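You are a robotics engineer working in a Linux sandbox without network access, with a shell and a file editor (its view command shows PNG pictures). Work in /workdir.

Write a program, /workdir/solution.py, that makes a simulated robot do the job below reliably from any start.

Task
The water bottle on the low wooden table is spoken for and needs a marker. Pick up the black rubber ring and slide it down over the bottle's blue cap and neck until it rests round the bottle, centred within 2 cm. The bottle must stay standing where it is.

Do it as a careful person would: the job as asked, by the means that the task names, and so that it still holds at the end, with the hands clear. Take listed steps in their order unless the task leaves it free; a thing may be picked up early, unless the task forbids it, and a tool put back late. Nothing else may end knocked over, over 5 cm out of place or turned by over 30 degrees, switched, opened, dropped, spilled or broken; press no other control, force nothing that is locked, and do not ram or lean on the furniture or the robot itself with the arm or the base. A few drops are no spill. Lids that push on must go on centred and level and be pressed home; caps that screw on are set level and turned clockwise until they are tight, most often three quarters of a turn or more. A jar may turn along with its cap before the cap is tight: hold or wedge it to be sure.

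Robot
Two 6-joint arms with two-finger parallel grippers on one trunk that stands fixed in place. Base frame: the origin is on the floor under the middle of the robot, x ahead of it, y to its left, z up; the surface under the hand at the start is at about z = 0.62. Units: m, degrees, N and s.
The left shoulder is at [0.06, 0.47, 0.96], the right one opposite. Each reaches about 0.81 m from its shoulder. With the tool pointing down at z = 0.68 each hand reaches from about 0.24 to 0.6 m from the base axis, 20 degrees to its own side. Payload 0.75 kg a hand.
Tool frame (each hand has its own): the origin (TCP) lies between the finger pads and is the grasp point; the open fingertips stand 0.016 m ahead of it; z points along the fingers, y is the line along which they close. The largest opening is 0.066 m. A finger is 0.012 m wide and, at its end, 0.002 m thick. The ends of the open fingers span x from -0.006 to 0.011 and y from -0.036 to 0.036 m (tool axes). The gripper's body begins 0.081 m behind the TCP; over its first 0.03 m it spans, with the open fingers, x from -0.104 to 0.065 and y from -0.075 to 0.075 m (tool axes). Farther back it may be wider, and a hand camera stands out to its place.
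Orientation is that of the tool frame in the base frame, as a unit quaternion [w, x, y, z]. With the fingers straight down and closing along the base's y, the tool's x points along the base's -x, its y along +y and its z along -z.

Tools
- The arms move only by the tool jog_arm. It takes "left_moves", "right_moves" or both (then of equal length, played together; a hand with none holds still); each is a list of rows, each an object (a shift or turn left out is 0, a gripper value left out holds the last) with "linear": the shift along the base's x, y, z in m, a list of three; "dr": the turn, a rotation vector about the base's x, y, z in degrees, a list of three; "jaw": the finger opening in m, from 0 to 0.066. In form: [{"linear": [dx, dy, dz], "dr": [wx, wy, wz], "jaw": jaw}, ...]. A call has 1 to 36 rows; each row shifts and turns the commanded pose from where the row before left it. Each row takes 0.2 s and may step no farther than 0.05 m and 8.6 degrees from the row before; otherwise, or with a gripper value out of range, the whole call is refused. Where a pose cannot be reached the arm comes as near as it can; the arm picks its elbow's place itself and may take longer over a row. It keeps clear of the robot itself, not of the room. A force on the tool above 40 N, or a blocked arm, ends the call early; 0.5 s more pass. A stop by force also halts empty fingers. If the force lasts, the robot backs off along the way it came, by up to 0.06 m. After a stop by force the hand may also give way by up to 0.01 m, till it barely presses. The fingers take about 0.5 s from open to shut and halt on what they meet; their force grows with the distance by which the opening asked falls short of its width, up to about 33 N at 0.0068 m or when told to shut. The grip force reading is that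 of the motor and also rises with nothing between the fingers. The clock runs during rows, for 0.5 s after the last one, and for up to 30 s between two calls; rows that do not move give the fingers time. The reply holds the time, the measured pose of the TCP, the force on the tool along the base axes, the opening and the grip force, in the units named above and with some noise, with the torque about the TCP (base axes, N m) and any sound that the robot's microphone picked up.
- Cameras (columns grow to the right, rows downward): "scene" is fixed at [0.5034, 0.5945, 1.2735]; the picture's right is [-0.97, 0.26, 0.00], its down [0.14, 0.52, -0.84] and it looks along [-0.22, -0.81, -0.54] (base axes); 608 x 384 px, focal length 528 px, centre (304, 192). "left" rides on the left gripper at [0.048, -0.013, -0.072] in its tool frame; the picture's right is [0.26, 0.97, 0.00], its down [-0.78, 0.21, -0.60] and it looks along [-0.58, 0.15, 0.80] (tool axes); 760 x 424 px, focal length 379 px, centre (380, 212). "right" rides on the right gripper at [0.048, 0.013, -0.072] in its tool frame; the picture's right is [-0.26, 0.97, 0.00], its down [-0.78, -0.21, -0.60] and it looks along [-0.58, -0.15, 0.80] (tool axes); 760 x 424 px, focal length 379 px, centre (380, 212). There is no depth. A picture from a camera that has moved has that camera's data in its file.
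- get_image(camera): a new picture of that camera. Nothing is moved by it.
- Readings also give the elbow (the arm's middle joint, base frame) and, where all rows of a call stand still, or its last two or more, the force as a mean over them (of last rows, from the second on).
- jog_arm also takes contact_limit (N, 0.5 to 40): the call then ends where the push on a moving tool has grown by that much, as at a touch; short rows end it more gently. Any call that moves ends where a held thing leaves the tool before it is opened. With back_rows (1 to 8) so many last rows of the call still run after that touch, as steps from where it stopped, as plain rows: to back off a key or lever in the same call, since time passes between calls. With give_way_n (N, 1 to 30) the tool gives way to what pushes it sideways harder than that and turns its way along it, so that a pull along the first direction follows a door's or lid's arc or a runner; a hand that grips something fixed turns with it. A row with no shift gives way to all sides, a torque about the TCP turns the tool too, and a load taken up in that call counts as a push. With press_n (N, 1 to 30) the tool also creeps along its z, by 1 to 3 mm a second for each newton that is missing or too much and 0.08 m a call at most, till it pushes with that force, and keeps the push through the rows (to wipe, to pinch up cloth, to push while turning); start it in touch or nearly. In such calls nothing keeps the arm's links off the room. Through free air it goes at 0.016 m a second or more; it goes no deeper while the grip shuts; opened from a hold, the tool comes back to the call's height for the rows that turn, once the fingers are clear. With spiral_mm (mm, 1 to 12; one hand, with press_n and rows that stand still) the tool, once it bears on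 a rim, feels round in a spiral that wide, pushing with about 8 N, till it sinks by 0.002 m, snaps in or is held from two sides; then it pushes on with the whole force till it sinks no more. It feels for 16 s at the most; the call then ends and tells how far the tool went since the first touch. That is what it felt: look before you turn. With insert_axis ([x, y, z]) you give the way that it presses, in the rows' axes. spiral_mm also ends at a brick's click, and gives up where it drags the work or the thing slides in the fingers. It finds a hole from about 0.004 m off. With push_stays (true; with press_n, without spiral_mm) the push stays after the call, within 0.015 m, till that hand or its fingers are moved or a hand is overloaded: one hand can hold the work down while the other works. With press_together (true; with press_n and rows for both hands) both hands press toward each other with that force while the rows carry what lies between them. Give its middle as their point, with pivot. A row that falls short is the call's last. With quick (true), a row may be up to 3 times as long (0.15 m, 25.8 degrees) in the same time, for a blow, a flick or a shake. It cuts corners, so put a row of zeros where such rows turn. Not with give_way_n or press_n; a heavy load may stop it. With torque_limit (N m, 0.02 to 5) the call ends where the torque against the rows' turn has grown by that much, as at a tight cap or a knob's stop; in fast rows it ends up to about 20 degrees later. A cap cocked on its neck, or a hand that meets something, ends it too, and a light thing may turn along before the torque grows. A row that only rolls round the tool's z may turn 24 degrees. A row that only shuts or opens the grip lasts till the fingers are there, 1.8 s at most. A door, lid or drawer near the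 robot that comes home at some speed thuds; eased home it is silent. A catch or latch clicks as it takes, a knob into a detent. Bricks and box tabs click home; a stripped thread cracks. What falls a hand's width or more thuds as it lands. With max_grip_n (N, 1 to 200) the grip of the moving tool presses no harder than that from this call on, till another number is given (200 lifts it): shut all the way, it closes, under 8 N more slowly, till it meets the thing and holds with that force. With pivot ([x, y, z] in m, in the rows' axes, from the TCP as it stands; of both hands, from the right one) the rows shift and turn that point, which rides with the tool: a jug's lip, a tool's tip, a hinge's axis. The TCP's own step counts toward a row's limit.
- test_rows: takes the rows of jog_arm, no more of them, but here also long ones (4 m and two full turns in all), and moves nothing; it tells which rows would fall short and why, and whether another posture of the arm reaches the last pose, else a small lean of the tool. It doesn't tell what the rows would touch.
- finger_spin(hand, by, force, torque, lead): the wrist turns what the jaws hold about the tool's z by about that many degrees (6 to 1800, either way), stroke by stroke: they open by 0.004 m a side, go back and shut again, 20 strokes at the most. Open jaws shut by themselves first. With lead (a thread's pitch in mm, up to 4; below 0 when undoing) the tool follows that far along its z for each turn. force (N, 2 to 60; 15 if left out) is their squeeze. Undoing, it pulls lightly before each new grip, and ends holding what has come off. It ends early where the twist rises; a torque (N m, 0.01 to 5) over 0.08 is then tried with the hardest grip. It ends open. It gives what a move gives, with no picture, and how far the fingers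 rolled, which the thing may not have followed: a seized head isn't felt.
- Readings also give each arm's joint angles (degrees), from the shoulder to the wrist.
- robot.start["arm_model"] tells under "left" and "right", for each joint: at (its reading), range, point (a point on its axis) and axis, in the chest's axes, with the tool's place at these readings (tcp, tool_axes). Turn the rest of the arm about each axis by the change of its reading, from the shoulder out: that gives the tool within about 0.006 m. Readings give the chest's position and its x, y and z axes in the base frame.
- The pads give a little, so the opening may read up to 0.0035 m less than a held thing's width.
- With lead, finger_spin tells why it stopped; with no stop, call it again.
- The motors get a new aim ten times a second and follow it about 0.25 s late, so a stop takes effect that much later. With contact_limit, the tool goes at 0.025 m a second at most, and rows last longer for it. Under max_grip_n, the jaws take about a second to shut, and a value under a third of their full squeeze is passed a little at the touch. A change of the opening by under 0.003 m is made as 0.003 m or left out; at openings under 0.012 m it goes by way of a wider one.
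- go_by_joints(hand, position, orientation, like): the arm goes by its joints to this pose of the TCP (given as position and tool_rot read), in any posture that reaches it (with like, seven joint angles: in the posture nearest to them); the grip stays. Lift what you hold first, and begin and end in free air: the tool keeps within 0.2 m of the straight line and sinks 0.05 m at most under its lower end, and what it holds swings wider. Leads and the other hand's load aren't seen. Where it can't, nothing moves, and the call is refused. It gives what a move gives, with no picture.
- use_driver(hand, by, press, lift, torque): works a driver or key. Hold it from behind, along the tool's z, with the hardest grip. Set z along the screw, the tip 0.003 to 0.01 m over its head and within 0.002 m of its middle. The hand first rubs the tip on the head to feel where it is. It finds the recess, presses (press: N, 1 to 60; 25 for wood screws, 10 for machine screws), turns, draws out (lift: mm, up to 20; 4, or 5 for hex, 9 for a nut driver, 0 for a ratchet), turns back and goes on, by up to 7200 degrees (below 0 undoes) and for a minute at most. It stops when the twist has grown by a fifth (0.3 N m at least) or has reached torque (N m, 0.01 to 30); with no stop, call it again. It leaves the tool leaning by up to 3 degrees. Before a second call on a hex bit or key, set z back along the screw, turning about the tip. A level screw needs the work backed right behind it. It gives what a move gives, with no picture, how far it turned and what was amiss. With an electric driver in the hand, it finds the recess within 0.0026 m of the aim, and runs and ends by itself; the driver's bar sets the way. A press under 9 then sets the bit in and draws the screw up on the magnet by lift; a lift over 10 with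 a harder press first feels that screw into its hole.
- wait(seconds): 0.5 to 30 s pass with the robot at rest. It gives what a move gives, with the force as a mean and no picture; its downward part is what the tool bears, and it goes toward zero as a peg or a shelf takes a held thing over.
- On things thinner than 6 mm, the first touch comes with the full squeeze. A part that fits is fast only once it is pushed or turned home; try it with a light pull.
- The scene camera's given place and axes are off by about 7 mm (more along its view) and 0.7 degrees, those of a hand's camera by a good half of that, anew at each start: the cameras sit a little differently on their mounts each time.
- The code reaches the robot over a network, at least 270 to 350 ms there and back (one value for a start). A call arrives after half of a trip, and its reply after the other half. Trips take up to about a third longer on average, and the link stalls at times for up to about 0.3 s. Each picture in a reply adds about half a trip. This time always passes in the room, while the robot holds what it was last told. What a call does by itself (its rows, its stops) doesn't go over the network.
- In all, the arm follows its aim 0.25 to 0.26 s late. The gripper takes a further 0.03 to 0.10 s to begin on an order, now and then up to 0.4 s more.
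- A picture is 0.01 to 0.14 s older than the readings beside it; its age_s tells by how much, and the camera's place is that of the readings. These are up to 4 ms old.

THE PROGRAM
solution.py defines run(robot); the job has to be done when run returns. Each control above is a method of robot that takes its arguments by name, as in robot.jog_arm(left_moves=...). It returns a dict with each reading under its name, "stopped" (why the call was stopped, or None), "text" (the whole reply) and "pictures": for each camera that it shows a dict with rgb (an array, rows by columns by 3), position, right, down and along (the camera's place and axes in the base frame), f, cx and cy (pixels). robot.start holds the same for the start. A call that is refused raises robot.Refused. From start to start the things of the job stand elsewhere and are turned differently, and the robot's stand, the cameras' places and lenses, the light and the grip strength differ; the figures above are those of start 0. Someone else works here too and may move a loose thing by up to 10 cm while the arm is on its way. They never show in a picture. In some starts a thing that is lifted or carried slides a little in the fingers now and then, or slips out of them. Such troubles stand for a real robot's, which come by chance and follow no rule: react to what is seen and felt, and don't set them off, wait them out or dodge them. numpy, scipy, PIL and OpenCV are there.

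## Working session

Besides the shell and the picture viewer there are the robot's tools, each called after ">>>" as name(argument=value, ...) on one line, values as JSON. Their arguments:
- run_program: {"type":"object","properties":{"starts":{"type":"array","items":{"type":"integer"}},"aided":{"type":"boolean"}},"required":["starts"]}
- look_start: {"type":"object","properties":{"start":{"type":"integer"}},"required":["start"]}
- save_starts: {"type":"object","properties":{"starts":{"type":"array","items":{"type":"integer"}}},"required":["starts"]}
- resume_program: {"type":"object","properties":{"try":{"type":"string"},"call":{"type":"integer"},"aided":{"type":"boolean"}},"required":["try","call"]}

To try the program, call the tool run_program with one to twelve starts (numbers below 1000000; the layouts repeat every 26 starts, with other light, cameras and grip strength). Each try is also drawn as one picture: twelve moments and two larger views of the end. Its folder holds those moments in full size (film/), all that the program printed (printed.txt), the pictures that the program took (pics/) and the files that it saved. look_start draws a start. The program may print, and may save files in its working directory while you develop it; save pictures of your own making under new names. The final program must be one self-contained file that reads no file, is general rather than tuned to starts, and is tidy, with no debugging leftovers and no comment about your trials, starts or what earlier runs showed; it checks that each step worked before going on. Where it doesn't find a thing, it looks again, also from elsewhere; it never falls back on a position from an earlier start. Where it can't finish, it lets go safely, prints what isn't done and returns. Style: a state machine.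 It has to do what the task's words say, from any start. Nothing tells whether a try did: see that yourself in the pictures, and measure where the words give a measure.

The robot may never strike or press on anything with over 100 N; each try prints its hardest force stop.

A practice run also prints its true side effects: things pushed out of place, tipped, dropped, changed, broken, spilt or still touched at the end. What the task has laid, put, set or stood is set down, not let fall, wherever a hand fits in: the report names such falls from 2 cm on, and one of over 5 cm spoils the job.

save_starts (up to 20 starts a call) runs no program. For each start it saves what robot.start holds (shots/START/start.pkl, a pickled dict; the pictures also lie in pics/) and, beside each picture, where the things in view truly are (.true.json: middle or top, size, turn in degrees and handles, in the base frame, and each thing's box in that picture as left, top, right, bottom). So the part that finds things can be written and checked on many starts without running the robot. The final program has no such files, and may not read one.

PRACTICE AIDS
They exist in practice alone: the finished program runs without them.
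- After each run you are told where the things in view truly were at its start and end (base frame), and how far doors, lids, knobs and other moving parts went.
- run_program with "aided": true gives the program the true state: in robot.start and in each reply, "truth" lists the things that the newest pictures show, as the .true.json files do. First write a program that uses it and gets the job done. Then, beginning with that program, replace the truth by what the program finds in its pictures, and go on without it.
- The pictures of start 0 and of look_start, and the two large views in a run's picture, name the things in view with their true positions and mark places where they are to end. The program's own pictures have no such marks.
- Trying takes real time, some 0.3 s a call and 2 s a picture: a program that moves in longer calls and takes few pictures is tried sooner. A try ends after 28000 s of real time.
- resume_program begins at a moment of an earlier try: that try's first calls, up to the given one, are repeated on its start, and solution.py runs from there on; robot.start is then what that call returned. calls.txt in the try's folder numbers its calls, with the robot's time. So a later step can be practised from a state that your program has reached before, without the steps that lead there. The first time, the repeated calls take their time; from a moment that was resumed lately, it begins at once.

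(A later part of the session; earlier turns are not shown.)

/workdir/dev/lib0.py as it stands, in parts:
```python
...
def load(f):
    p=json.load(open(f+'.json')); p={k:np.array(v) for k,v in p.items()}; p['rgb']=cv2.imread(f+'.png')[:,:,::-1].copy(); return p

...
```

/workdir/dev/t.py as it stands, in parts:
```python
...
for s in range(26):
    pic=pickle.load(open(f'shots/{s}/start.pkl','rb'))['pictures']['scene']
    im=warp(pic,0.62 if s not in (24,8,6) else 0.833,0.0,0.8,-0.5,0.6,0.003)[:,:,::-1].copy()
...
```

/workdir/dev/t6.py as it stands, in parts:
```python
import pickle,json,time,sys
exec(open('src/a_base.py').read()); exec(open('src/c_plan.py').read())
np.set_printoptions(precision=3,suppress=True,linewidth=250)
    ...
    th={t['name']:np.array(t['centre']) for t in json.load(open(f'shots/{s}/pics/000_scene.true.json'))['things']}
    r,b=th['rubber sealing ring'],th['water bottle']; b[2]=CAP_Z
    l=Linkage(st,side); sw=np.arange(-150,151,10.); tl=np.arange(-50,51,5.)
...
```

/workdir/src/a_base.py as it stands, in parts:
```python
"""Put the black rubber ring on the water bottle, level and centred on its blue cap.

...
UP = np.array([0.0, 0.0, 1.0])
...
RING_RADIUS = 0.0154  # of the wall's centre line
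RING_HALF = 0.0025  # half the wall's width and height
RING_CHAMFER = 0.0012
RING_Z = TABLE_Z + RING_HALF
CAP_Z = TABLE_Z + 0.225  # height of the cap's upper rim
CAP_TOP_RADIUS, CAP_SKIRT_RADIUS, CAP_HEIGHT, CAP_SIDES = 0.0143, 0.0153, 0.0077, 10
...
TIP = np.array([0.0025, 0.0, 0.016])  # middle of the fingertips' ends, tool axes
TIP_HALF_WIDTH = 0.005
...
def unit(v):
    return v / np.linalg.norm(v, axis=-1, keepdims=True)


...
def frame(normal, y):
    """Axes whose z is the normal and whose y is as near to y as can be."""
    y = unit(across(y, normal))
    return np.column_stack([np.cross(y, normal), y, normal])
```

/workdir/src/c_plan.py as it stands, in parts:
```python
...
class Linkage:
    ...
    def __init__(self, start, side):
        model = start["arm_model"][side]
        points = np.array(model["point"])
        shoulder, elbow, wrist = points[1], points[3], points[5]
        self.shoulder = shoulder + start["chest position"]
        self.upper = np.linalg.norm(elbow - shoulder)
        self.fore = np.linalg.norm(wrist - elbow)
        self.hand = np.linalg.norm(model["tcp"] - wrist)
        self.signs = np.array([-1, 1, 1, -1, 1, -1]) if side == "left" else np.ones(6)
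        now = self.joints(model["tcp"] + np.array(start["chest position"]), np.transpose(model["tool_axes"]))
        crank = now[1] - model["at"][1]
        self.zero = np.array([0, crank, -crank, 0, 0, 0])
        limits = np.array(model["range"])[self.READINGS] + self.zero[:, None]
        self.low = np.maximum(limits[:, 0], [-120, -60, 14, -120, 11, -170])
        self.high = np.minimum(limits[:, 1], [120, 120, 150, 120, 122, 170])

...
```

```bash
cd /workdir; cat > src/b_see.py <<'EOF'
# ------------------------------------------------------------------ finding things in pictures

class View:
    """A picture with its camera. Points called local are in the camera's axes."""

    def __init__(self, picture):
        self.rgb = np.asarray(picture["rgb"], np.float32)
        self.origin = np.array(picture["position"], float)
        self.axes = Rotation.from_matrix(
            np.column_stack([picture["right"], picture["down"], picture["along"]])).as_matrix()
        self.focal = picture["f"]
        self.centre = np.array([picture["cx"], picture["cy"]]) - 0.5

    def local(self, points):
        return (points - self.origin) @ self.axes

    def base(self, local):
        return self.origin + local @ self.axes.T

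    def pixels(self, local):
        return local[..., :2] / np.maximum(local[..., 2:], 1e-3) * self.focal + self.centre

    def ray(self, pixel):
        return np.append((pixel - self.centre) / self.focal, 1.0)

    def on_level(self, pixel, z):
        """Where a pixel's ray meets the height z, or None."""
        way = self.axes @ self.ray(pixel)
        distance = (z - self.origin[2]) / way[2] if way[2] < 0 else -1
        return self.origin + distance * way if distance > 0 else None

    def sample(self, image, pixels):
        """An image's values at a grid of pixels, and which of these lie inside the picture."""
        inside = ((pixels >= 0) & (pixels <= np.array(image.shape[1::-1]) - 1)).all(-1)
        pixels = np.clip(pixels, -10, 1e4).astype(np.float32)
        return cv2.remap(image, pixels[..., 0], pixels[..., 1], cv2.INTER_CUBIC), inside


MAP_STEP = 0.0015
MAP = np.stack(np.meshgrid(np.arange(0.12, 0.78, MAP_STEP), np.arange(-0.6, 0.7, MAP_STEP), RING_Z,
                           indexing="ij"), -1)[:, :, 0]


def table_map(view):
    """The picture as seen straight down on the table, and which parts of that the camera sees."""
    return view.sample(view.rgb, view.pixels(view.local(MAP)))


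def find_ring(view):
    """The place on the table of a black circle of the ring's size, lighter inside and out, or None."""
    top, seen = table_map(view)
    light = np.where(seen, np.log(np.clip(top[..., 0], 0, 255) + 12), np.nan).astype(np.float32)
    darkest = cv2.erode(np.where(seen, light, 9), np.ones((3, 3), np.uint8))

    def shifted(image, radius, angle):
        offset = np.round(radius / MAP_STEP * np.array([np.cos(angle), np.sin(angle)])).astype(int)
        return np.roll(image, -offset, (0, 1))

    total, count = np.zeros(seen.shape), np.zeros(seen.shape)
    for angle in np.linspace(0, 2 * np.pi, 20, endpoint=False):
        around = np.minimum(shifted(light, 0.0235, angle), shifted(light, 0.006, angle))
        contrast = np.clip(around - shifted(darkest, RING_RADIUS, angle), -0.3, 0.9)
        total += np.nan_to_num(contrast)
        count += np.isfinite(contrast)
    score = ndimage.uniform_filter(total / np.maximum(count, 11), 3)
    best = np.unravel_index(score.argmax(), score.shape)
    return MAP[best].copy() if score[best] > 0.4 else None


def find_cap(view):
    """The place of the cap: a blue spot of its size at its height, with a pale neck below. Or None."""
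    red, green, blue = np.moveaxis(cv2.GaussianBlur(view.rgb, (0, 0), 0.8), -1, 0)
    mask = ndimage.binary_opening((blue - red > 0.25 * (blue + red) + 5) & (blue > 0.9 * green))
    labels, _ = ndimage.label(mask)
    found = []
    for number, box in enumerate(ndimage.find_objects(labels), 1):
        rows, columns = np.nonzero(labels[box] == number)
        pixel = np.array([columns.mean() + box[1].start, rows.mean() + box[0].start])
        place = view.on_level(pixel, CAP_Z - 0.002)
        if place is None or not (0.15 < place[0] < 0.8 and abs(place[1]) < 0.7):
            continue
        size = len(rows) / (np.pi * (CAP_TOP_RADIUS * view.focal / view.local(place)[2]) ** 2)
        body = place - np.linspace(0.03, 0.09, 7)[None, :, None] * UP
        colours, inside = view.sample(view.rgb, view.pixels(view.local(body)))
        pale = (colours[..., 2] > 0.8 * colours[..., 0]) & (colours.min(-1) > 70)
        if 0.3 < size < 1.8:
            found.append((abs(np.log(size)) + 1.5 * (inside & ~pale).mean(), place))
    misfit, place = min(found, key=lambda option: option[0], default=(np.inf, None))
    return np.array([place[0], place[1], CAP_Z]) if misfit < 1.4 else None


def find_free_spots(views, ring):
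    """Spots between the two arms that some picture shows to be bare table for 6 cm around."""
    free = np.zeros(MAP.shape[:2], bool)
    from_ring = np.linalg.norm(MAP - ring, axis=-1)
    for view in views:
        top, seen = table_map(view)
        beside_ring = seen & (from_ring > 0.035) & (from_ring < 0.06)
        if beside_ring.any():
            tone = np.log(np.clip(cv2.blur(top, (3, 3)), 0, 255) + 10)
            tone -= np.median(tone[beside_ring], 0)
            wood = seen & (np.abs(tone.mean(-1)) < 0.45) & (np.abs(tone[..., 0] - tone[..., 1]) < 0.11)
            wood &= np.abs(tone[..., 0] - tone[..., 2]) < 0.3
            free |= ndimage.distance_transform_edt(wood | (from_ring < 0.035)) * MAP_STEP > 0.06
    free &= (np.abs(MAP[..., 1]) < 0.3) & (MAP[..., 0] > 0.25) & (MAP[..., 0] < 0.52) & (from_ring > 0.04)
    return list(MAP[::14, ::14][free[::14, ::14]])


def find_fingertips(view, tcp, axes, opening):
    """The true middle of the fingertips' ends, in the camera's axes, from their nearer corners. Or None."""
    tool = view.axes.T @ axes
    expected = view.local(tcp + axes @ TIP)
    light = cv2.GaussianBlur(view.rgb[..., 0], (0, 0), 0.7)
    equations, sums = [], []
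    for side in (-1, 1):
        offset = tool @ [TIP_HALF_WIDTH, side * opening / 2, 0]
        guess = view.pixels(expected + offset)
        left, upper = np.maximum(guess.astype(int) - 50, 0)
        window = light[upper:upper + 130, left:left + 100]
        dark, bright = np.percentile(window, [4, 70])
        labels, _ = ndimage.label(ndimage.binary_opening(window < 0.45 * dark + 0.55 * bright))
        root = np.r_[labels[-2], labels[60:, 1], labels[60:, -2]]
        if not root.any():
            return None
        rows, columns = np.nonzero(labels == np.bincount(root[root > 0]).argmax())
        points = np.column_stack([columns + left, rows + upper])
        outward = unit(view.pixels(expected + offset + tool @ [0.001, -side * 0.0005, 0.0004]) - guess)
        reach = points @ outward
        ray = view.ray(points[reach > reach.max() - 1.0].mean(0) + 1.5 * outward)
        flatten = np.array([[1, 0, -ray[0]], [0, 1, -ray[1]]])
        equations.append(flatten)
        sums.append(-flatten @ offset)
    tips, squares = np.linalg.lstsq(np.vstack(equations), np.concatenate(sums), rcond=None)[:2]
    return tips if squares[0] < 0.0012 ** 2 and np.linalg.norm(tips - expected) < 0.015 else None


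# ------------------------------------------------------------------ measuring ring and cap

# A fitted round thing, in the camera's axes. Quality is the share of its outline that the picture bears out.
Fit = namedtuple("Fit", "centre normal shape quality")

RING_SECTION = np.array([(a * r, b * h) for a in (-1, 1) for b in (-1, 1) for r, h in
                         ((RING_HALF, RING_HALF - RING_CHAMFER), (RING_HALF - RING_CHAMFER, RING_HALF))])
RING_SPOKES = np.linspace(0, 2 * np.pi, 80, endpoint=False)
EDGE_STEP, EDGE_SIDE = 0.25, 8  # pixels between samples across an edge; samples to either side of it


def outward_normals(tangents, points):
    normals = unit(tangents[:, ::-1] * [1, -1])
    return normals * np.sign(((points - points.mean(0)) * normals).sum())


def ring_outline(view, centre, axes, squash):
    """Pixels of the ring's outer and inner edge, and their normals, which point away from the rubber."""
    spokes = np.column_stack([np.cos(RING_SPOKES), np.sin(RING_SPOKES) * (1 - squash)]) @ axes[:, :2].T
    middle = view.pixels(centre + RING_RADIUS * spokes)
    normals = outward_normals(np.roll(middle, -1, 0) - np.roll(middle, 1, 0), middle)
    corners = view.pixels(centre + spokes[:, None] * (RING_RADIUS + RING_SECTION[:, :1])
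                          + RING_SECTION[:, 1:] * axes[:, 2])
    reach, each = (corners * normals[:, None]).sum(2), np.arange(len(spokes))
    return np.r_[corners[each, reach.argmax(1)], corners[each, reach.argmin(1)]], np.r_[normals, -normals]


def cap_outline(view, centre, axes, phase):
    """Pixels of the cap's upper rim, then of its lower rim, with their outward normals."""
    angles = phase + np.arange(CAP_SIDES + 1) * 2 * np.pi / CAP_SIDES
    spokes = np.column_stack([np.cos(angles), np.sin(angles)]) @ axes[:, :2].T
    side, share = np.repeat(np.arange(CAP_SIDES), 6), np.tile(np.linspace(0.12, 0.88, 6), CAP_SIDES)[:, None]
    points, normals = [], []
    for radius, depth in ((CAP_TOP_RADIUS, 0), (CAP_SKIRT_RADIUS, CAP_HEIGHT)):
        corners = view.pixels(centre - depth * axes[:, 2] + radius * spokes)
        tangents = corners[side + 1] - corners[side]
        points.append(corners[side] + share * tangents)
        normals.append(outward_normals(tangents, points[-1]))
    return np.concatenate(points), np.concatenate(normals)


def nearest_edges(view, image, points, normals, reach, strength):
    """The strongest edge along each normal: its pixel, its strength, and the values before and behind it."""
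    steps = np.arange(-reach - EDGE_SIDE * EDGE_STEP, reach + EDGE_SIDE * EDGE_STEP + 0.01, EDGE_STEP)
    values, inside = view.sample(image, points[:, None] + steps[:, None] * normals[:, None])
    score = strength(np.gradient(values, EDGE_STEP, axis=1))
    each, at = np.arange(len(points)), score[:, EDGE_SIDE:-EDGE_SIDE].argmax(1) + EDGE_SIDE
    before, peak, after = (score[each, at + k] for k in (-2, 0, 2))
    finer = np.clip((before - after) / np.minimum(before - 2 * peak + after, -1e-6), -2, 2) * EDGE_STEP
    edges = points + (steps[at] + finer)[:, None] * normals
    return edges, peak * inside.all(1), values[each, at - EDGE_SIDE], values[each, at + EDGE_SIDE]


def fit_outline(outline, edges_of, start, y_axis, reaches, stiffness):
    """Fit a centre, a normal and one shape number to edges, searching ever closer to the outline.

    Stiffness says how firmly the normal and the shape number keep to their starting values.
    """
    axes = frame(start.normal, y_axis)

    def tilted(x):
        return axes @ Rotation.from_rotvec([x[3], x[4], 0]).as_matrix()

    def misfit(x):
        gaps = ((outline(x[:3], tilted(x), x[5])[0] - edges) * normals).sum(1) + x[6]
        gaps = gaps[usable] / np.sqrt(1 + np.abs(gaps[usable]) / max(0.4, reach / 8))
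        return np.r_[gaps, stiffness[0] * x[3:5], stiffness[1] * (x[5] - start.shape), stiffness[2] * x[6]]

    x = np.r_[start.centre, 0, 0, start.shape, 0]
    for reach in reaches:
        points, normals = outline(x[:3], tilted(x), x[5])
        edges, usable = edges_of(points, normals, reach)
        if usable.sum() < 12:
            return start._replace(quality=0.0)
        x = least_squares(misfit, x, x_scale=[0.001] * 3 + [0.02] * 3 + [0.5], max_nfev=15).x
    borne_out = (np.abs(misfit(x)[:usable.sum()]) < 0.55).sum() / len(usable)
    return Fit(x[:3], tilted(x)[:, 2], x[5], borne_out)


def fit_ring(view, start, y_axis, reaches=(8, 4, 2), tilt_stiffness=2.0, squash_stiffness=1e4):
    """Measure the ring. Its shape number is the share by which it is squashed along y_axis."""
    image = cv2.GaussianBlur(view.rgb.max(2), (0, 0), 0.6)

    def edges_of(points, normals, reach):
        edges, peak, rubber, beyond = nearest_edges(view, image, points, normals, reach, lambda slope: slope)
        return edges, (peak > 8) & (rubber < 110) & (beyond > 1.3 * rubber + 25)

    return fit_outline(lambda *pose: ring_outline(view, *pose), edges_of, start, y_axis, reaches,
                       (tilt_stiffness, squash_stiffness, 1.0))


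def fit_cap(view, start, y_axis, ring, reaches=(4, 2), tilt_stiffness=30.0, phase_stiffness=1.0):
    """Measure the cap where the ring does not hide it. Its shape number is the turn of its corners."""
    image = cv2.GaussianBlur(view.rgb, (0, 0), 0.6)
    upper = np.arange(12 * CAP_SIDES) < 6 * CAP_SIDES
    hidden = np.zeros(image.shape[:2], np.uint8)
    rubber = ring_outline(view, ring.centre, frame(ring.normal, y_axis), ring.shape)[0]
    cv2.fillPoly(hidden, [np.round(edge).astype(np.int32) for edge in np.split(rubber, 2)], 1)
    hidden = cv2.dilate(hidden, np.ones((7, 7), np.uint8)).astype(np.float32)

    def strength(slope):
        right_way = np.where(upper[:, None], slope[..., 2] < slope[..., 0], slope.sum(2) > 0)
        return np.linalg.norm(slope, axis=2) * right_way

    def edges_of(points, normals, reach):
        edges, peak, within, beyond = nearest_edges(view, image, points, normals, reach, strength)
        skirt_shows = ((points - np.roll(points, len(points) // 2, 0)) * normals).sum(1) > 1.5
        usable = np.where(upper, within[:, 2] > within[:, 0] + 12, skirt_shows & (beyond[:, 0] > 80))
        return edges, usable & (peak > 6) & (view.sample(hidden, edges[None])[0][0] < 0.5)

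    return fit_outline(lambda *pose: cap_outline(view, *pose), edges_of, start, y_axis, reaches,
                       (tilt_stiffness, phase_stiffness, 30.0))


EOF
cat > dev/tsee.py <<'EOF'
import pickle,json,time,sys,glob
exec(open('src/a_base.py').read()); exec(open('src/b_see.py').read().replace("return MAP[best].copy() if","global SC; s2=score.copy(); s2[max(0,best[0]-20):best[0]+20,max(0,best[1]-20):best[1]+20]=0; SC=(round(score[best],2),round(s2.max(),2))\n    return MAP[best].copy() if").replace("    return np.array([place[0], place[1], CAP_Z])","    global MF; MF=sorted(round(float(f[0]),2) for f in found)\n    return np.array([place[0], place[1], CAP_Z])"))
np.set_printoptions(precision=3,suppress=True,linewidth=200)
for d in sorted(glob.glob('shots/*'),key=lambda d:int(d[6:])):
    st=pickle.load(open(f'{d}/start.pkl','rb'))
    th={t['name']:np.array(t['centre']) for t in json.load(open(f'{d}/pics/000_scene.true.json'))['things']}
    r,b=th['rubber sealing ring'],th['water bottle']; out=''
    for cam in ('scene','left','right'):
        v=View(st['pictures'][cam]); t=time.time(); R=find_ring(v); C=find_cap(v); t=time.time()-t
        f=lambda a,b: '     -     ' if a is None else '%5.0f %5.0f'%tuple((a-b)[:2]*1000)
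        out+=f' | {cam[0]} ring {f(R,r)} {float(SC[0]):.2f} {float(SC[1]):.2f} cap {f(C,b)} {MF}'
        if cam=='scene' and R is not None: out+=f' spots {len(find_free_spots([v],R))}'
    print(d[6:],out)
EOF
python3 dev/tsee.py
```

```text
0  | s ring    -8    -5 0.90 0.47 cap    -6    -1 [0.5] spots 67 | l ring      -      0.39 0.37 cap      -      [] | r ring      -      0.33 0.33 cap      -      []
1  | s ring    10    13 0.90 0.43 cap     9    16 [0.31] spots 16 | l ring  -235   374 0.59 0.37 cap      -      [] | r ring    26     5 0.90 0.34 cap      -      []
2  | s ring     6    -4 0.90 0.58 cap     5    -3 [0.62] spots 110 | l ring    62  -126 0.41 0.38 cap      -      [] | r ring      -      0.36 0.34 cap      -      []
3  | s ring     1    -4 0.90 0.38 cap     3    -3 [0.68] spots 123 | l ring   445   505 0.48 0.28 cap     5     5 [0.33] | r ring   233   374 0.55 0.26 cap      -      []
4  | s ring   -15    -2 0.90 0.45 cap   -13    -1 [0.4] spots 43 | l ring      -      0.36 0.28 cap      -      [] | r ring    17     1 0.90 0.33 cap      -      []
5  | s ring    -4    -1 0.90 0.68 cap    -4    -0 [0.91] spots 198 | l ring      -      0.39 0.38 cap   -22    -3 [0.41] | r ring     3   -24 0.90 0.51 cap      -      []
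6  | s ring    -1    -8 0.90 0.39 cap    -4    -7 [0.42] spots 103 | l ring    12   -14 0.48 0.31 cap      -      [] | r ring   -12     1 0.90 0.43 cap      -      []
7  | s ring     8     5 0.90 0.61 cap     5     5 [0.3] spots 134 | l ring      -      0.29 0.28 cap      -      [] | r ring    11    10 0.90 0.25 cap      -      []
8  | s ring    -2   -11 0.90 0.34 cap    -2   -14 [0.8] spots 278 | l ring   301   388 0.44 0.32 cap      -      [] | r ring     9    13 0.85 0.24 cap      -      []
9  | s ring     6   -14 0.90 0.52 cap     7   -11 [0.83] spots 20 | l ring   261   358 0.44 0.44 cap    -9    16 [0.91] | r ring    25    -7 0.90 0.49 cap      -      []
10  | s ring   -14    -5 0.90 0.53 cap   -12    -2 [0.47] spots 100 | l ring     4    -4 0.90 0.40 cap    10   -13 [0.26] | r ring    -3   -37 0.90 0.25 cap      -      []
11  | s ring     5   -11 0.90 0.40 cap     7   -18 [0.64] spots 140 | l ring   269   437 0.41 0.32 cap   -11    11 [0.55] | r ring     5    -4 0.41 0.21 cap      -      []
12  | s ring     8   -20 0.90 0.47 cap     4   -16 [0.37] spots 96 | l ring      -      0.37 0.29 cap      -      [] | r ring     2     4 0.90 0.21 cap      -      []
13  | s ring   -20     4 0.90 0.36 cap   -19    -1 [0.69] spots 78 | l ring     5    27 0.90 0.35 cap    10    16 [1.13] | r ring    10     9 0.90 0.32 cap      -      []
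14  | s ring   -13     5 0.90 0.49 cap   -13     5 [0.56] spots 63 | l ring   343   356 0.47 0.36 cap    -3     8 [0.02] | r ring    20    -3 0.90 0.24 cap      -      []
15  | s ring     9     6 0.90 0.41 cap     5     6 [0.87] spots 192 | l ring      -      0.30 0.26 cap      -      [] | r ring     2     3 0.90 0.59 cap      -      []
16  | s ring   -15     4 0.90 0.53 cap   -17     1 [0.69] spots 192 | l ring     6   262 0.41 0.33 cap    -7     8 [0.45] | r ring     2    -7 0.90 0.36 cap   -16    -4 [0.07]
17  | s ring    -1     2 0.90 0.36 cap    -0    11 [1.2] spots 161 | l ring   162   344 0.46 0.41 cap   -30    -0 [0.46] | r ring      -      0.39 0.29 cap      -      []
18  | s ring   -10    -0 0.90 0.58 cap   -12     3 [0.81] spots 209 | l ring      -      0.36 0.28 cap     2    -5 [0.32] | r ring     8   -26 0.90 0.28 cap      -      []
19  | s ring   -13    -0 0.90 0.34 cap   -11    -2 [0.72] spots 109 | l ring    10   -18 0.90 0.40 cap      -      [] | r ring    -2    12 0.90 0.28 cap      -      []
20  | s ring    17   -11 0.90 0.38 cap    10   -10 [0.5] spots 57 | l ring   393   271 0.54 0.40 cap      -      [] | r ring      -      0.35 0.31 cap      -      []
21  | s ring     9   -14 0.90 0.61 cap     9    -8 [0.53] spots 62 | l ring    15   -19 0.90 0.35 cap      -      [] | r ring      -      0.38 0.37 cap    -1     1 [0.22]
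22  | s ring   -15     4 0.90 0.60 cap    -9     3 [0.51] spots 50 | l ring    -5    22 0.90 0.27 cap      -      [] | r ring      -      0.39 0.39 cap    -2    -9 [0.86]
23  | s ring     4    25 0.90 0.63 cap     8    20 [0.31] spots 191 | l ring      -      0.35 0.28 cap     4    18 [1.18] | r ring     1   -30 0.90 0.25 cap      -      []
24  | s ring     9    -5 0.90 0.29 cap     9    -3 [0.29] spots 207 | l ring      -      0.35 0.31 cap    -0    -2 [1.02] | r ring    -1     1 0.90 0.45 cap      -      []
25  | s ring    -8     4 0.90 0.56 cap    -2     7 [0.53] spots 114 | l ring    -6     3 0.90 0.35 cap      -      [] | r ring    30    13 0.90 0.21 cap      -      []
```

```bash
cd /workdir && ls . src dev runs && cat src/a_base.py src/b_see.py
```

```text
.:
dev
pics
runs
shots
solution.py
src
start0

dev:
e1.py
e10.py
e2.py
e3.py
e4.py
e5.py
e6.py
e7.py
e8.py
e9.py
lib0.py
m.png
m.py
mont.py
reach.py
scene0.png
scene1.png
scene2.png
sil.py
summ.py
t.py
t6.py
tplan.py
tsee.py
vis0.py
z.png
z.py
zz.py

runs:
003_start11
004_start11
005_start11
006_start11
007_start11
008_start11
009_start11
010_start11
011_start11
012_start11
013_start11
014_start11
015_start11
016_start11
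017_start11
018_start0

src:
a_base.py
b_see.py
c_plan.py
"""Put the black rubber ring on the water bottle, level and centred on its blue cap.

The job is a state machine (class Job). The scene camera tells roughly where the ring and the cap
are. All fine work is done from the hand camera, which sees fingertips, ring and cap in one picture,
so that the errors of the arm's readings drop out. Lengths are in m and angles in degrees.
"""
from collections import namedtuple

import cv2
import numpy as np
from scipy import ndimage
from scipy.optimize import least_squares
from scipy.spatial.transform import Rotation

UP = np.array([0.0, 0.0, 1.0])
TABLE_Z = 0.62

RING_RADIUS = 0.0154  # of the wall's centre line
RING_HALF = 0.0025  # half the wall's width and height
RING_CHAMFER = 0.0012
RING_Z = TABLE_Z + RING_HALF

CAP_Z = TABLE_Z + 0.225  # height of the cap's upper rim
CAP_TOP_RADIUS, CAP_SKIRT_RADIUS, CAP_HEIGHT, CAP_SIDES = 0.0143, 0.0153, 0.0077, 10
SEAT_HEIGHT = 0.0043  # of the ring's middle over the rim, when the ring comes to bear

JAW_OPEN = 0.050
JAW_HOLD = 0.032  # holds the ring and leaves it nearly round
TIP = np.array([0.0025, 0.0, 0.016])  # middle of the fingertips' ends, tool axes
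TIP_HALF_WIDTH = 0.005

TRAVEL_Z = CAP_Z + 0.055  # fingertip height at which the hand passes over the bottle
HOVER = 0.07  # distance of the fingertips from the ring for the first close look


def unit(v):
    return v / np.linalg.norm(v, axis=-1, keepdims=True)


def turn(axis, degrees):
    """Rotation matrices about 'x', 'y' or 'z', one for each angle."""
    vector = np.multiply.outer(np.radians(degrees), np.eye(3)["xyz".index(axis)])
    return Rotation.from_rotvec(vector.reshape(-1, 3)).as_matrix().reshape(*np.shape(degrees), 3, 3)


def attitude(yaw, tilt):
    """Tool axes with the fingers down, their ends level, and tilted toward the heading yaw."""
    return turn("z", yaw) @ turn("y", 180.0 - np.asarray(tilt))


def align(a, b):
    """The small rotation that takes direction a to direction b."""
    return Rotation.from_rotvec(np.cross(a, b)).as_matrix()


def across(v, normal):
    """The part of v at right angles to the normal."""
    return v - normal * (v @ normal)


def frame(normal, y):
    """Axes whose z is the normal and whose y is as near to y as can be."""
    y = unit(across(y, normal))
    return np.column_stack([np.cross(y, normal), y, normal])


# ------------------------------------------------------------------ finding things in pictures

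class View:
    """A picture with its camera. Points called local are in the camera's axes."""

    def __init__(self, picture):
        self.rgb = np.asarray(picture["rgb"], np.float32)
        self.origin = np.array(picture["position"], float)
        self.axes = Rotation.from_matrix(
            np.column_stack([picture["right"], picture["down"], picture["along"]])).as_matrix()
        self.focal = picture["f"]
        self.centre = np.array([picture["cx"], picture["cy"]]) - 0.5

    def local(self, points):
        return (points - self.origin) @ self.axes

    def base(self, local):
        return self.origin + local @ self.axes.T

    def pixels(self, local):
        return local[..., :2] / np.maximum(local[..., 2:], 1e-3) * self.focal + self.centre

    def ray(self, pixel):
        return np.append((pixel - self.centre) / self.focal, 1.0)

    def on_level(self, pixel, z):
        """Where a pixel's ray meets the height z, or None."""
        way = self.axes @ self.ray(pixel)
        distance = (z - self.origin[2]) / way[2] if way[2] < 0 else -1
        return self.origin + distance * way if distance > 0 else None

    def sample(self, image, pixels):
        """An image's values at a grid of pixels, and which of these lie inside the picture."""
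        inside = ((pixels >= 0) & (pixels <= np.array(image.shape[1::-1]) - 1)).all(-1)
        pixels = np.clip(pixels, -10, 1e4).astype(np.float32)
        return cv2.remap(image, pixels[..., 0], pixels[..., 1], cv2.INTER_CUBIC), inside


MAP_STEP = 0.0015
MAP = np.stack(np.meshgrid(np.arange(0.12, 0.78, MAP_STEP), np.arange(-0.6, 0.7, MAP_STEP), RING_Z,
                           indexing="ij"), -1)[:, :, 0]


def table_map(view):
    """The picture as seen straight down on the table, and which parts of that the camera sees."""
    return view.sample(view.rgb, view.pixels(view.local(MAP)))


def find_ring(view):
    """The place on the table of a black circle of the ring's size, lighter inside and out, or None."""
    top, seen = table_map(view)
    light = np.where(seen, np.log(np.clip(top[..., 0], 0, 255) + 12), np.nan).astype(np.float32)
    darkest = cv2.erode(np.where(seen, light, 9), np.ones((3, 3), np.uint8))

    def shifted(image, radius, angle):
        offset = np.round(radius / MAP_STEP * np.array([np.cos(angle), np.sin(angle)])).astype(int)
        return np.roll(image, -offset, (0, 1))

    total, count = np.zeros(seen.shape), np.zeros(seen.shape)
    for angle in np.linspace(0, 2 * np.pi, 20, endpoint=False):
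        around = np.minimum(shifted(light, 0.0235, angle), shifted(light, 0.006, angle))
        contrast = np.clip(around - shifted(darkest, RING_RADIUS, angle), -0.3, 0.9)
        total += np.nan_to_num(contrast)
        count += np.isfinite(contrast)
    score = ndimage.uniform_filter(total / np.maximum(count, 11), 3)
    best = np.unravel_index(score.argmax(), score.shape)
    return MAP[best].copy() if score[best] > 0.4 else None


def find_cap(view):
    """The place of the cap: a blue spot of its size at its height, with a pale neck below. Or None."""
    red, green, blue = np.moveaxis(cv2.GaussianBlur(view.rgb, (0, 0), 0.8), -1, 0)
    mask = ndimage.binary_opening((blue - red > 0.25 * (blue + red) + 5) & (blue > 0.9 * green))
    labels, _ = ndimage.label(mask)
    found = []
    for number, box in enumerate(ndimage.find_objects(labels), 1):
        rows, columns = np.nonzero(labels[box] == number)
        pixel = np.array([columns.mean() + box[1].start, rows.mean() + box[0].start])
        place = view.on_level(pixel, CAP_Z - 0.002)
        if place is None or not (0.15 < place[0] < 0.8 and abs(place[1]) < 0.7):
            continue
        size = len(rows) / (np.pi * (CAP_TOP_RADIUS * view.focal / view.local(place)[2]) ** 2)
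        body = place - np.linspace(0.03, 0.09, 7)[None, :, None] * UP
        colours, inside = view.sample(view.rgb, view.pixels(view.local(body)))
        pale = (colours[..., 2] > 0.8 * colours[..., 0]) & (colours.min(-1) > 70)
        if 0.3 < size < 1.8:
            found.append((abs(np.log(size)) + 1.5 * (inside & ~pale).mean(), place))
    misfit, place = min(found, key=lambda option: option[0], default=(np.inf, None))
    return np.array([place[0], place[1], CAP_Z]) if misfit < 1.4 else None


def find_free_spots(views, ring):
    """Spots between the two arms that some picture shows to be bare table for 6 cm around."""
    free = np.zeros(MAP.shape[:2], bool)
    from_ring = np.linalg.norm(MAP - ring, axis=-1)
    for view in views:
        top, seen = table_map(view)
        beside_ring = seen & (from_ring > 0.035) & (from_ring < 0.06)
        if beside_ring.any():
            tone = np.log(np.clip(cv2.blur(top, (3, 3)), 0, 255) + 10)
            tone -= np.median(tone[beside_ring], 0)
            wood = seen & (np.abs(tone.mean(-1)) < 0.45) & (np.abs(tone[..., 0] - tone[..., 1]) < 0.11)
            wood &= np.abs(tone[..., 0] - tone[..., 2]) < 0.3
            free |= ndimage.distance_transform_edt(wood | (from_ring < 0.035)) * MAP_STEP > 0.06
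    free &= (np.abs(MAP[..., 1]) < 0.3) & (MAP[..., 0] > 0.25) & (MAP[..., 0] < 0.52) & (from_ring > 0.04)
    return list(MAP[::14, ::14][free[::14, ::14]])


def find_fingertips(view, tcp, axes, opening):
    """The true middle of the fingertips' ends, in the camera's axes, from their nearer corners. Or None."""
    tool = view.axes.T @ axes
    expected = view.local(tcp + axes @ TIP)
    light = cv2.GaussianBlur(view.rgb[..., 0], (0, 0), 0.7)
    equations, sums = [], []
    for side in (-1, 1):
        offset = tool @ [TIP_HALF_WIDTH, side * opening / 2, 0]
        guess = view.pixels(expected + offset)
        left, upper = np.maximum(guess.astype(int) - 50, 0)
        window = light[upper:upper + 130, left:left + 100]
        dark, bright = np.percentile(window, [4, 70])
        labels, _ = ndimage.label(ndimage.binary_opening(window < 0.45 * dark + 0.55 * bright))
        root = np.r_[labels[-2], labels[60:, 1], labels[60:, -2]]
        if not root.any():
            return None
        rows, columns = np.nonzero(labels == np.bincount(root[root > 0]).argmax())
        points = np.column_stack([columns + left, rows + upper])
        outward = unit(view.pixels(expected + offset + tool @ [0.001, -side * 0.0005, 0.0004]) - guess)
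        reach = points @ outward
        ray = view.ray(points[reach > reach.max() - 1.0].mean(0) + 1.5 * outward)
        flatten = np.array([[1, 0, -ray[0]], [0, 1, -ray[1]]])
        equations.append(flatten)
        sums.append(-flatten @ offset)
    tips, squares = np.linalg.lstsq(np.vstack(equations), np.concatenate(sums), rcond=None)[:2]
    return tips if squares[0] < 0.0012 ** 2 and np.linalg.norm(tips - expected) < 0.015 else None


# ------------------------------------------------------------------ measuring ring and cap

# A fitted round thing, in the camera's axes. Quality is the share of its outline that the picture bears out.
Fit = namedtuple("Fit", "centre normal shape quality")

RING_SECTION = np.array([(a * r, b * h) for a in (-1, 1) for b in (-1, 1) for r, h in
                         ((RING_HALF, RING_HALF - RING_CHAMFER), (RING_HALF - RING_CHAMFER, RING_HALF))])
RING_SPOKES = np.linspace(0, 2 * np.pi, 80, endpoint=False)
EDGE_STEP, EDGE_SIDE = 0.25, 8  # pixels between samples across an edge; samples to either side of it


def outward_normals(tangents, points):
    normals = unit(tangents[:, ::-1] * [1, -1])
    return normals * np.sign(((points - points.mean(0)) * normals).sum())


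def ring_outline(view, centre, axes, squash):
    """Pixels of the ring's outer and inner edge, and their normals, which point away from the rubber."""
    spokes = np.column_stack([np.cos(RING_SPOKES), np.sin(RING_SPOKES) * (1 - squash)]) @ axes[:, :2].T
    middle = view.pixels(centre + RING_RADIUS * spokes)
    normals = outward_normals(np.roll(middle, -1, 0) - np.roll(middle, 1, 0), middle)
    corners = view.pixels(centre + spokes[:, None] * (RING_RADIUS + RING_SECTION[:, :1])
                          + RING_SECTION[:, 1:] * axes[:, 2])
    reach, each = (corners * normals[:, None]).sum(2), np.arange(len(spokes))
    return np.r_[corners[each, reach.argmax(1)], corners[each, reach.argmin(1)]], np.r_[normals, -normals]


def cap_outline(view, centre, axes, phase):
    """Pixels of the cap's upper rim, then of its lower rim, with their outward normals."""
    angles = phase + np.arange(CAP_SIDES + 1) * 2 * np.pi / CAP_SIDES
    spokes = np.column_stack([np.cos(angles), np.sin(angles)]) @ axes[:, :2].T
    side, share = np.repeat(np.arange(CAP_SIDES), 6), np.tile(np.linspace(0.12, 0.88, 6), CAP_SIDES)[:, None]
    points, normals = [], []
    for radius, depth in ((CAP_TOP_RADIUS, 0), (CAP_SKIRT_RADIUS, CAP_HEIGHT)):
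        corners = view.pixels(centre - depth * axes[:, 2] + radius * spokes)
        tangents = corners[side + 1] - corners[side]
        points.append(corners[side] + share * tangents)
        normals.append(outward_normals(tangents, points[-1]))
    return np.concatenate(points), np.concatenate(normals)


def nearest_edges(view, image, points, normals, reach, strength):
    """The strongest edge along each normal: its pixel, its strength, and the values before and behind it."""
    steps = np.arange(-reach - EDGE_SIDE * EDGE_STEP, reach + EDGE_SIDE * EDGE_STEP + 0.01, EDGE_STEP)
    values, inside = view.sample(image, points[:, None] + steps[:, None] * normals[:, None])
    score = strength(np.gradient(values, EDGE_STEP, axis=1))
    each, at = np.arange(len(points)), score[:, EDGE_SIDE:-EDGE_SIDE].argmax(1) + EDGE_SIDE
    before, peak, after = (score[each, at + k] for k in (-2, 0, 2))
    finer = np.clip((before - after) / np.minimum(before - 2 * peak + after, -1e-6), -2, 2) * EDGE_STEP
    edges = points + (steps[at] + finer)[:, None] * normals
    return edges, peak * inside.all(1), values[each, at - EDGE_SIDE], values[each, at + EDGE_SIDE]


def fit_outline(outline, edges_of, start, y_axis, reaches, stiffness):
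    """Fit a centre, a normal and one shape number to edges, searching ever closer to the outline.

    Stiffness says how firmly the normal and the shape number keep to their starting values.
    """
    axes = frame(start.normal, y_axis)

    def tilted(x):
        return axes @ Rotation.from_rotvec([x[3], x[4], 0]).as_matrix()

    def misfit(x):
        gaps = ((outline(x[:3], tilted(x), x[5])[0] - edges) * normals).sum(1) + x[6]
        gaps = gaps[usable] / np.sqrt(1 + np.abs(gaps[usable]) / max(0.4, reach / 8))
        return np.r_[gaps, stiffness[0] * x[3:5], stiffness[1] * (x[5] - start.shape), stiffness[2] * x[6]]

    x = np.r_[start.centre, 0, 0, start.shape, 0]
    for reach in reaches:
        points, normals = outline(x[:3], tilted(x), x[5])
        edges, usable = edges_of(points, normals, reach)
        if usable.sum() < 12:
            return start._replace(quality=0.0)
        x = least_squares(misfit, x, x_scale=[0.001] * 3 + [0.02] * 3 + [0.5], max_nfev=15).x
    borne_out = (np.abs(misfit(x)[:usable.sum()]) < 0.55).sum() / len(usable)
    return Fit(x[:3], tilted(x)[:, 2], x[5], borne_out)


def fit_ring(view, start, y_axis, reaches=(8, 4, 2), tilt_stiffness=2.0, squash_stiffness=1e4):
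    """Measure the ring. Its shape number is the share by which it is squashed along y_axis."""
    image = cv2.GaussianBlur(view.rgb.max(2), (0, 0), 0.6)

    def edges_of(points, normals, reach):
        edges, peak, rubber, beyond = nearest_edges(view, image, points, normals, reach, lambda slope: slope)
        return edges, (peak > 8) & (rubber < 110) & (beyond > 1.3 * rubber + 25)

    return fit_outline(lambda *pose: ring_outline(view, *pose), edges_of, start, y_axis, reaches,
                       (tilt_stiffness, squash_stiffness, 1.0))


def fit_cap(view, start, y_axis, ring, reaches=(4, 2), tilt_stiffness=30.0, phase_stiffness=1.0):
    """Measure the cap where the ring does not hide it. Its shape number is the turn of its corners."""
    image = cv2.GaussianBlur(view.rgb, (0, 0), 0.6)
    upper = np.arange(12 * CAP_SIDES) < 6 * CAP_SIDES
    hidden = np.zeros(image.shape[:2], np.uint8)
    rubber = ring_outline(view, ring.centre, frame(ring.normal, y_axis), ring.shape)[0]
    cv2.fillPoly(hidden, [np.round(edge).astype(np.int32) for edge in np.split(rubber, 2)], 1)
    hidden = cv2.dilate(hidden, np.ones((7, 7), np.uint8)).astype(np.float32)

    def strength(slope):
        right_way = np.where(upper[:, None], slope[..., 2] < slope[..., 0], slope.sum(2) > 0)
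        return np.linalg.norm(slope, axis=2) * right_way

    def edges_of(points, normals, reach):
        edges, peak, within, beyond = nearest_edges(view, image, points, normals, reach, strength)
        skirt_shows = ((points - np.roll(points, len(points) // 2, 0)) * normals).sum(1) > 1.5
        usable = np.where(upper, within[:, 2] > within[:, 0] + 12, skirt_shows & (beyond[:, 0] > 80))
        return edges, usable & (peak > 6) & (view.sample(hidden, edges[None])[0][0] < 0.5)

    return fit_outline(lambda *pose: cap_outline(view, *pose), edges_of, start, y_axis, reaches,
                       (tilt_stiffness, phase_stiffness, 30.0))
```

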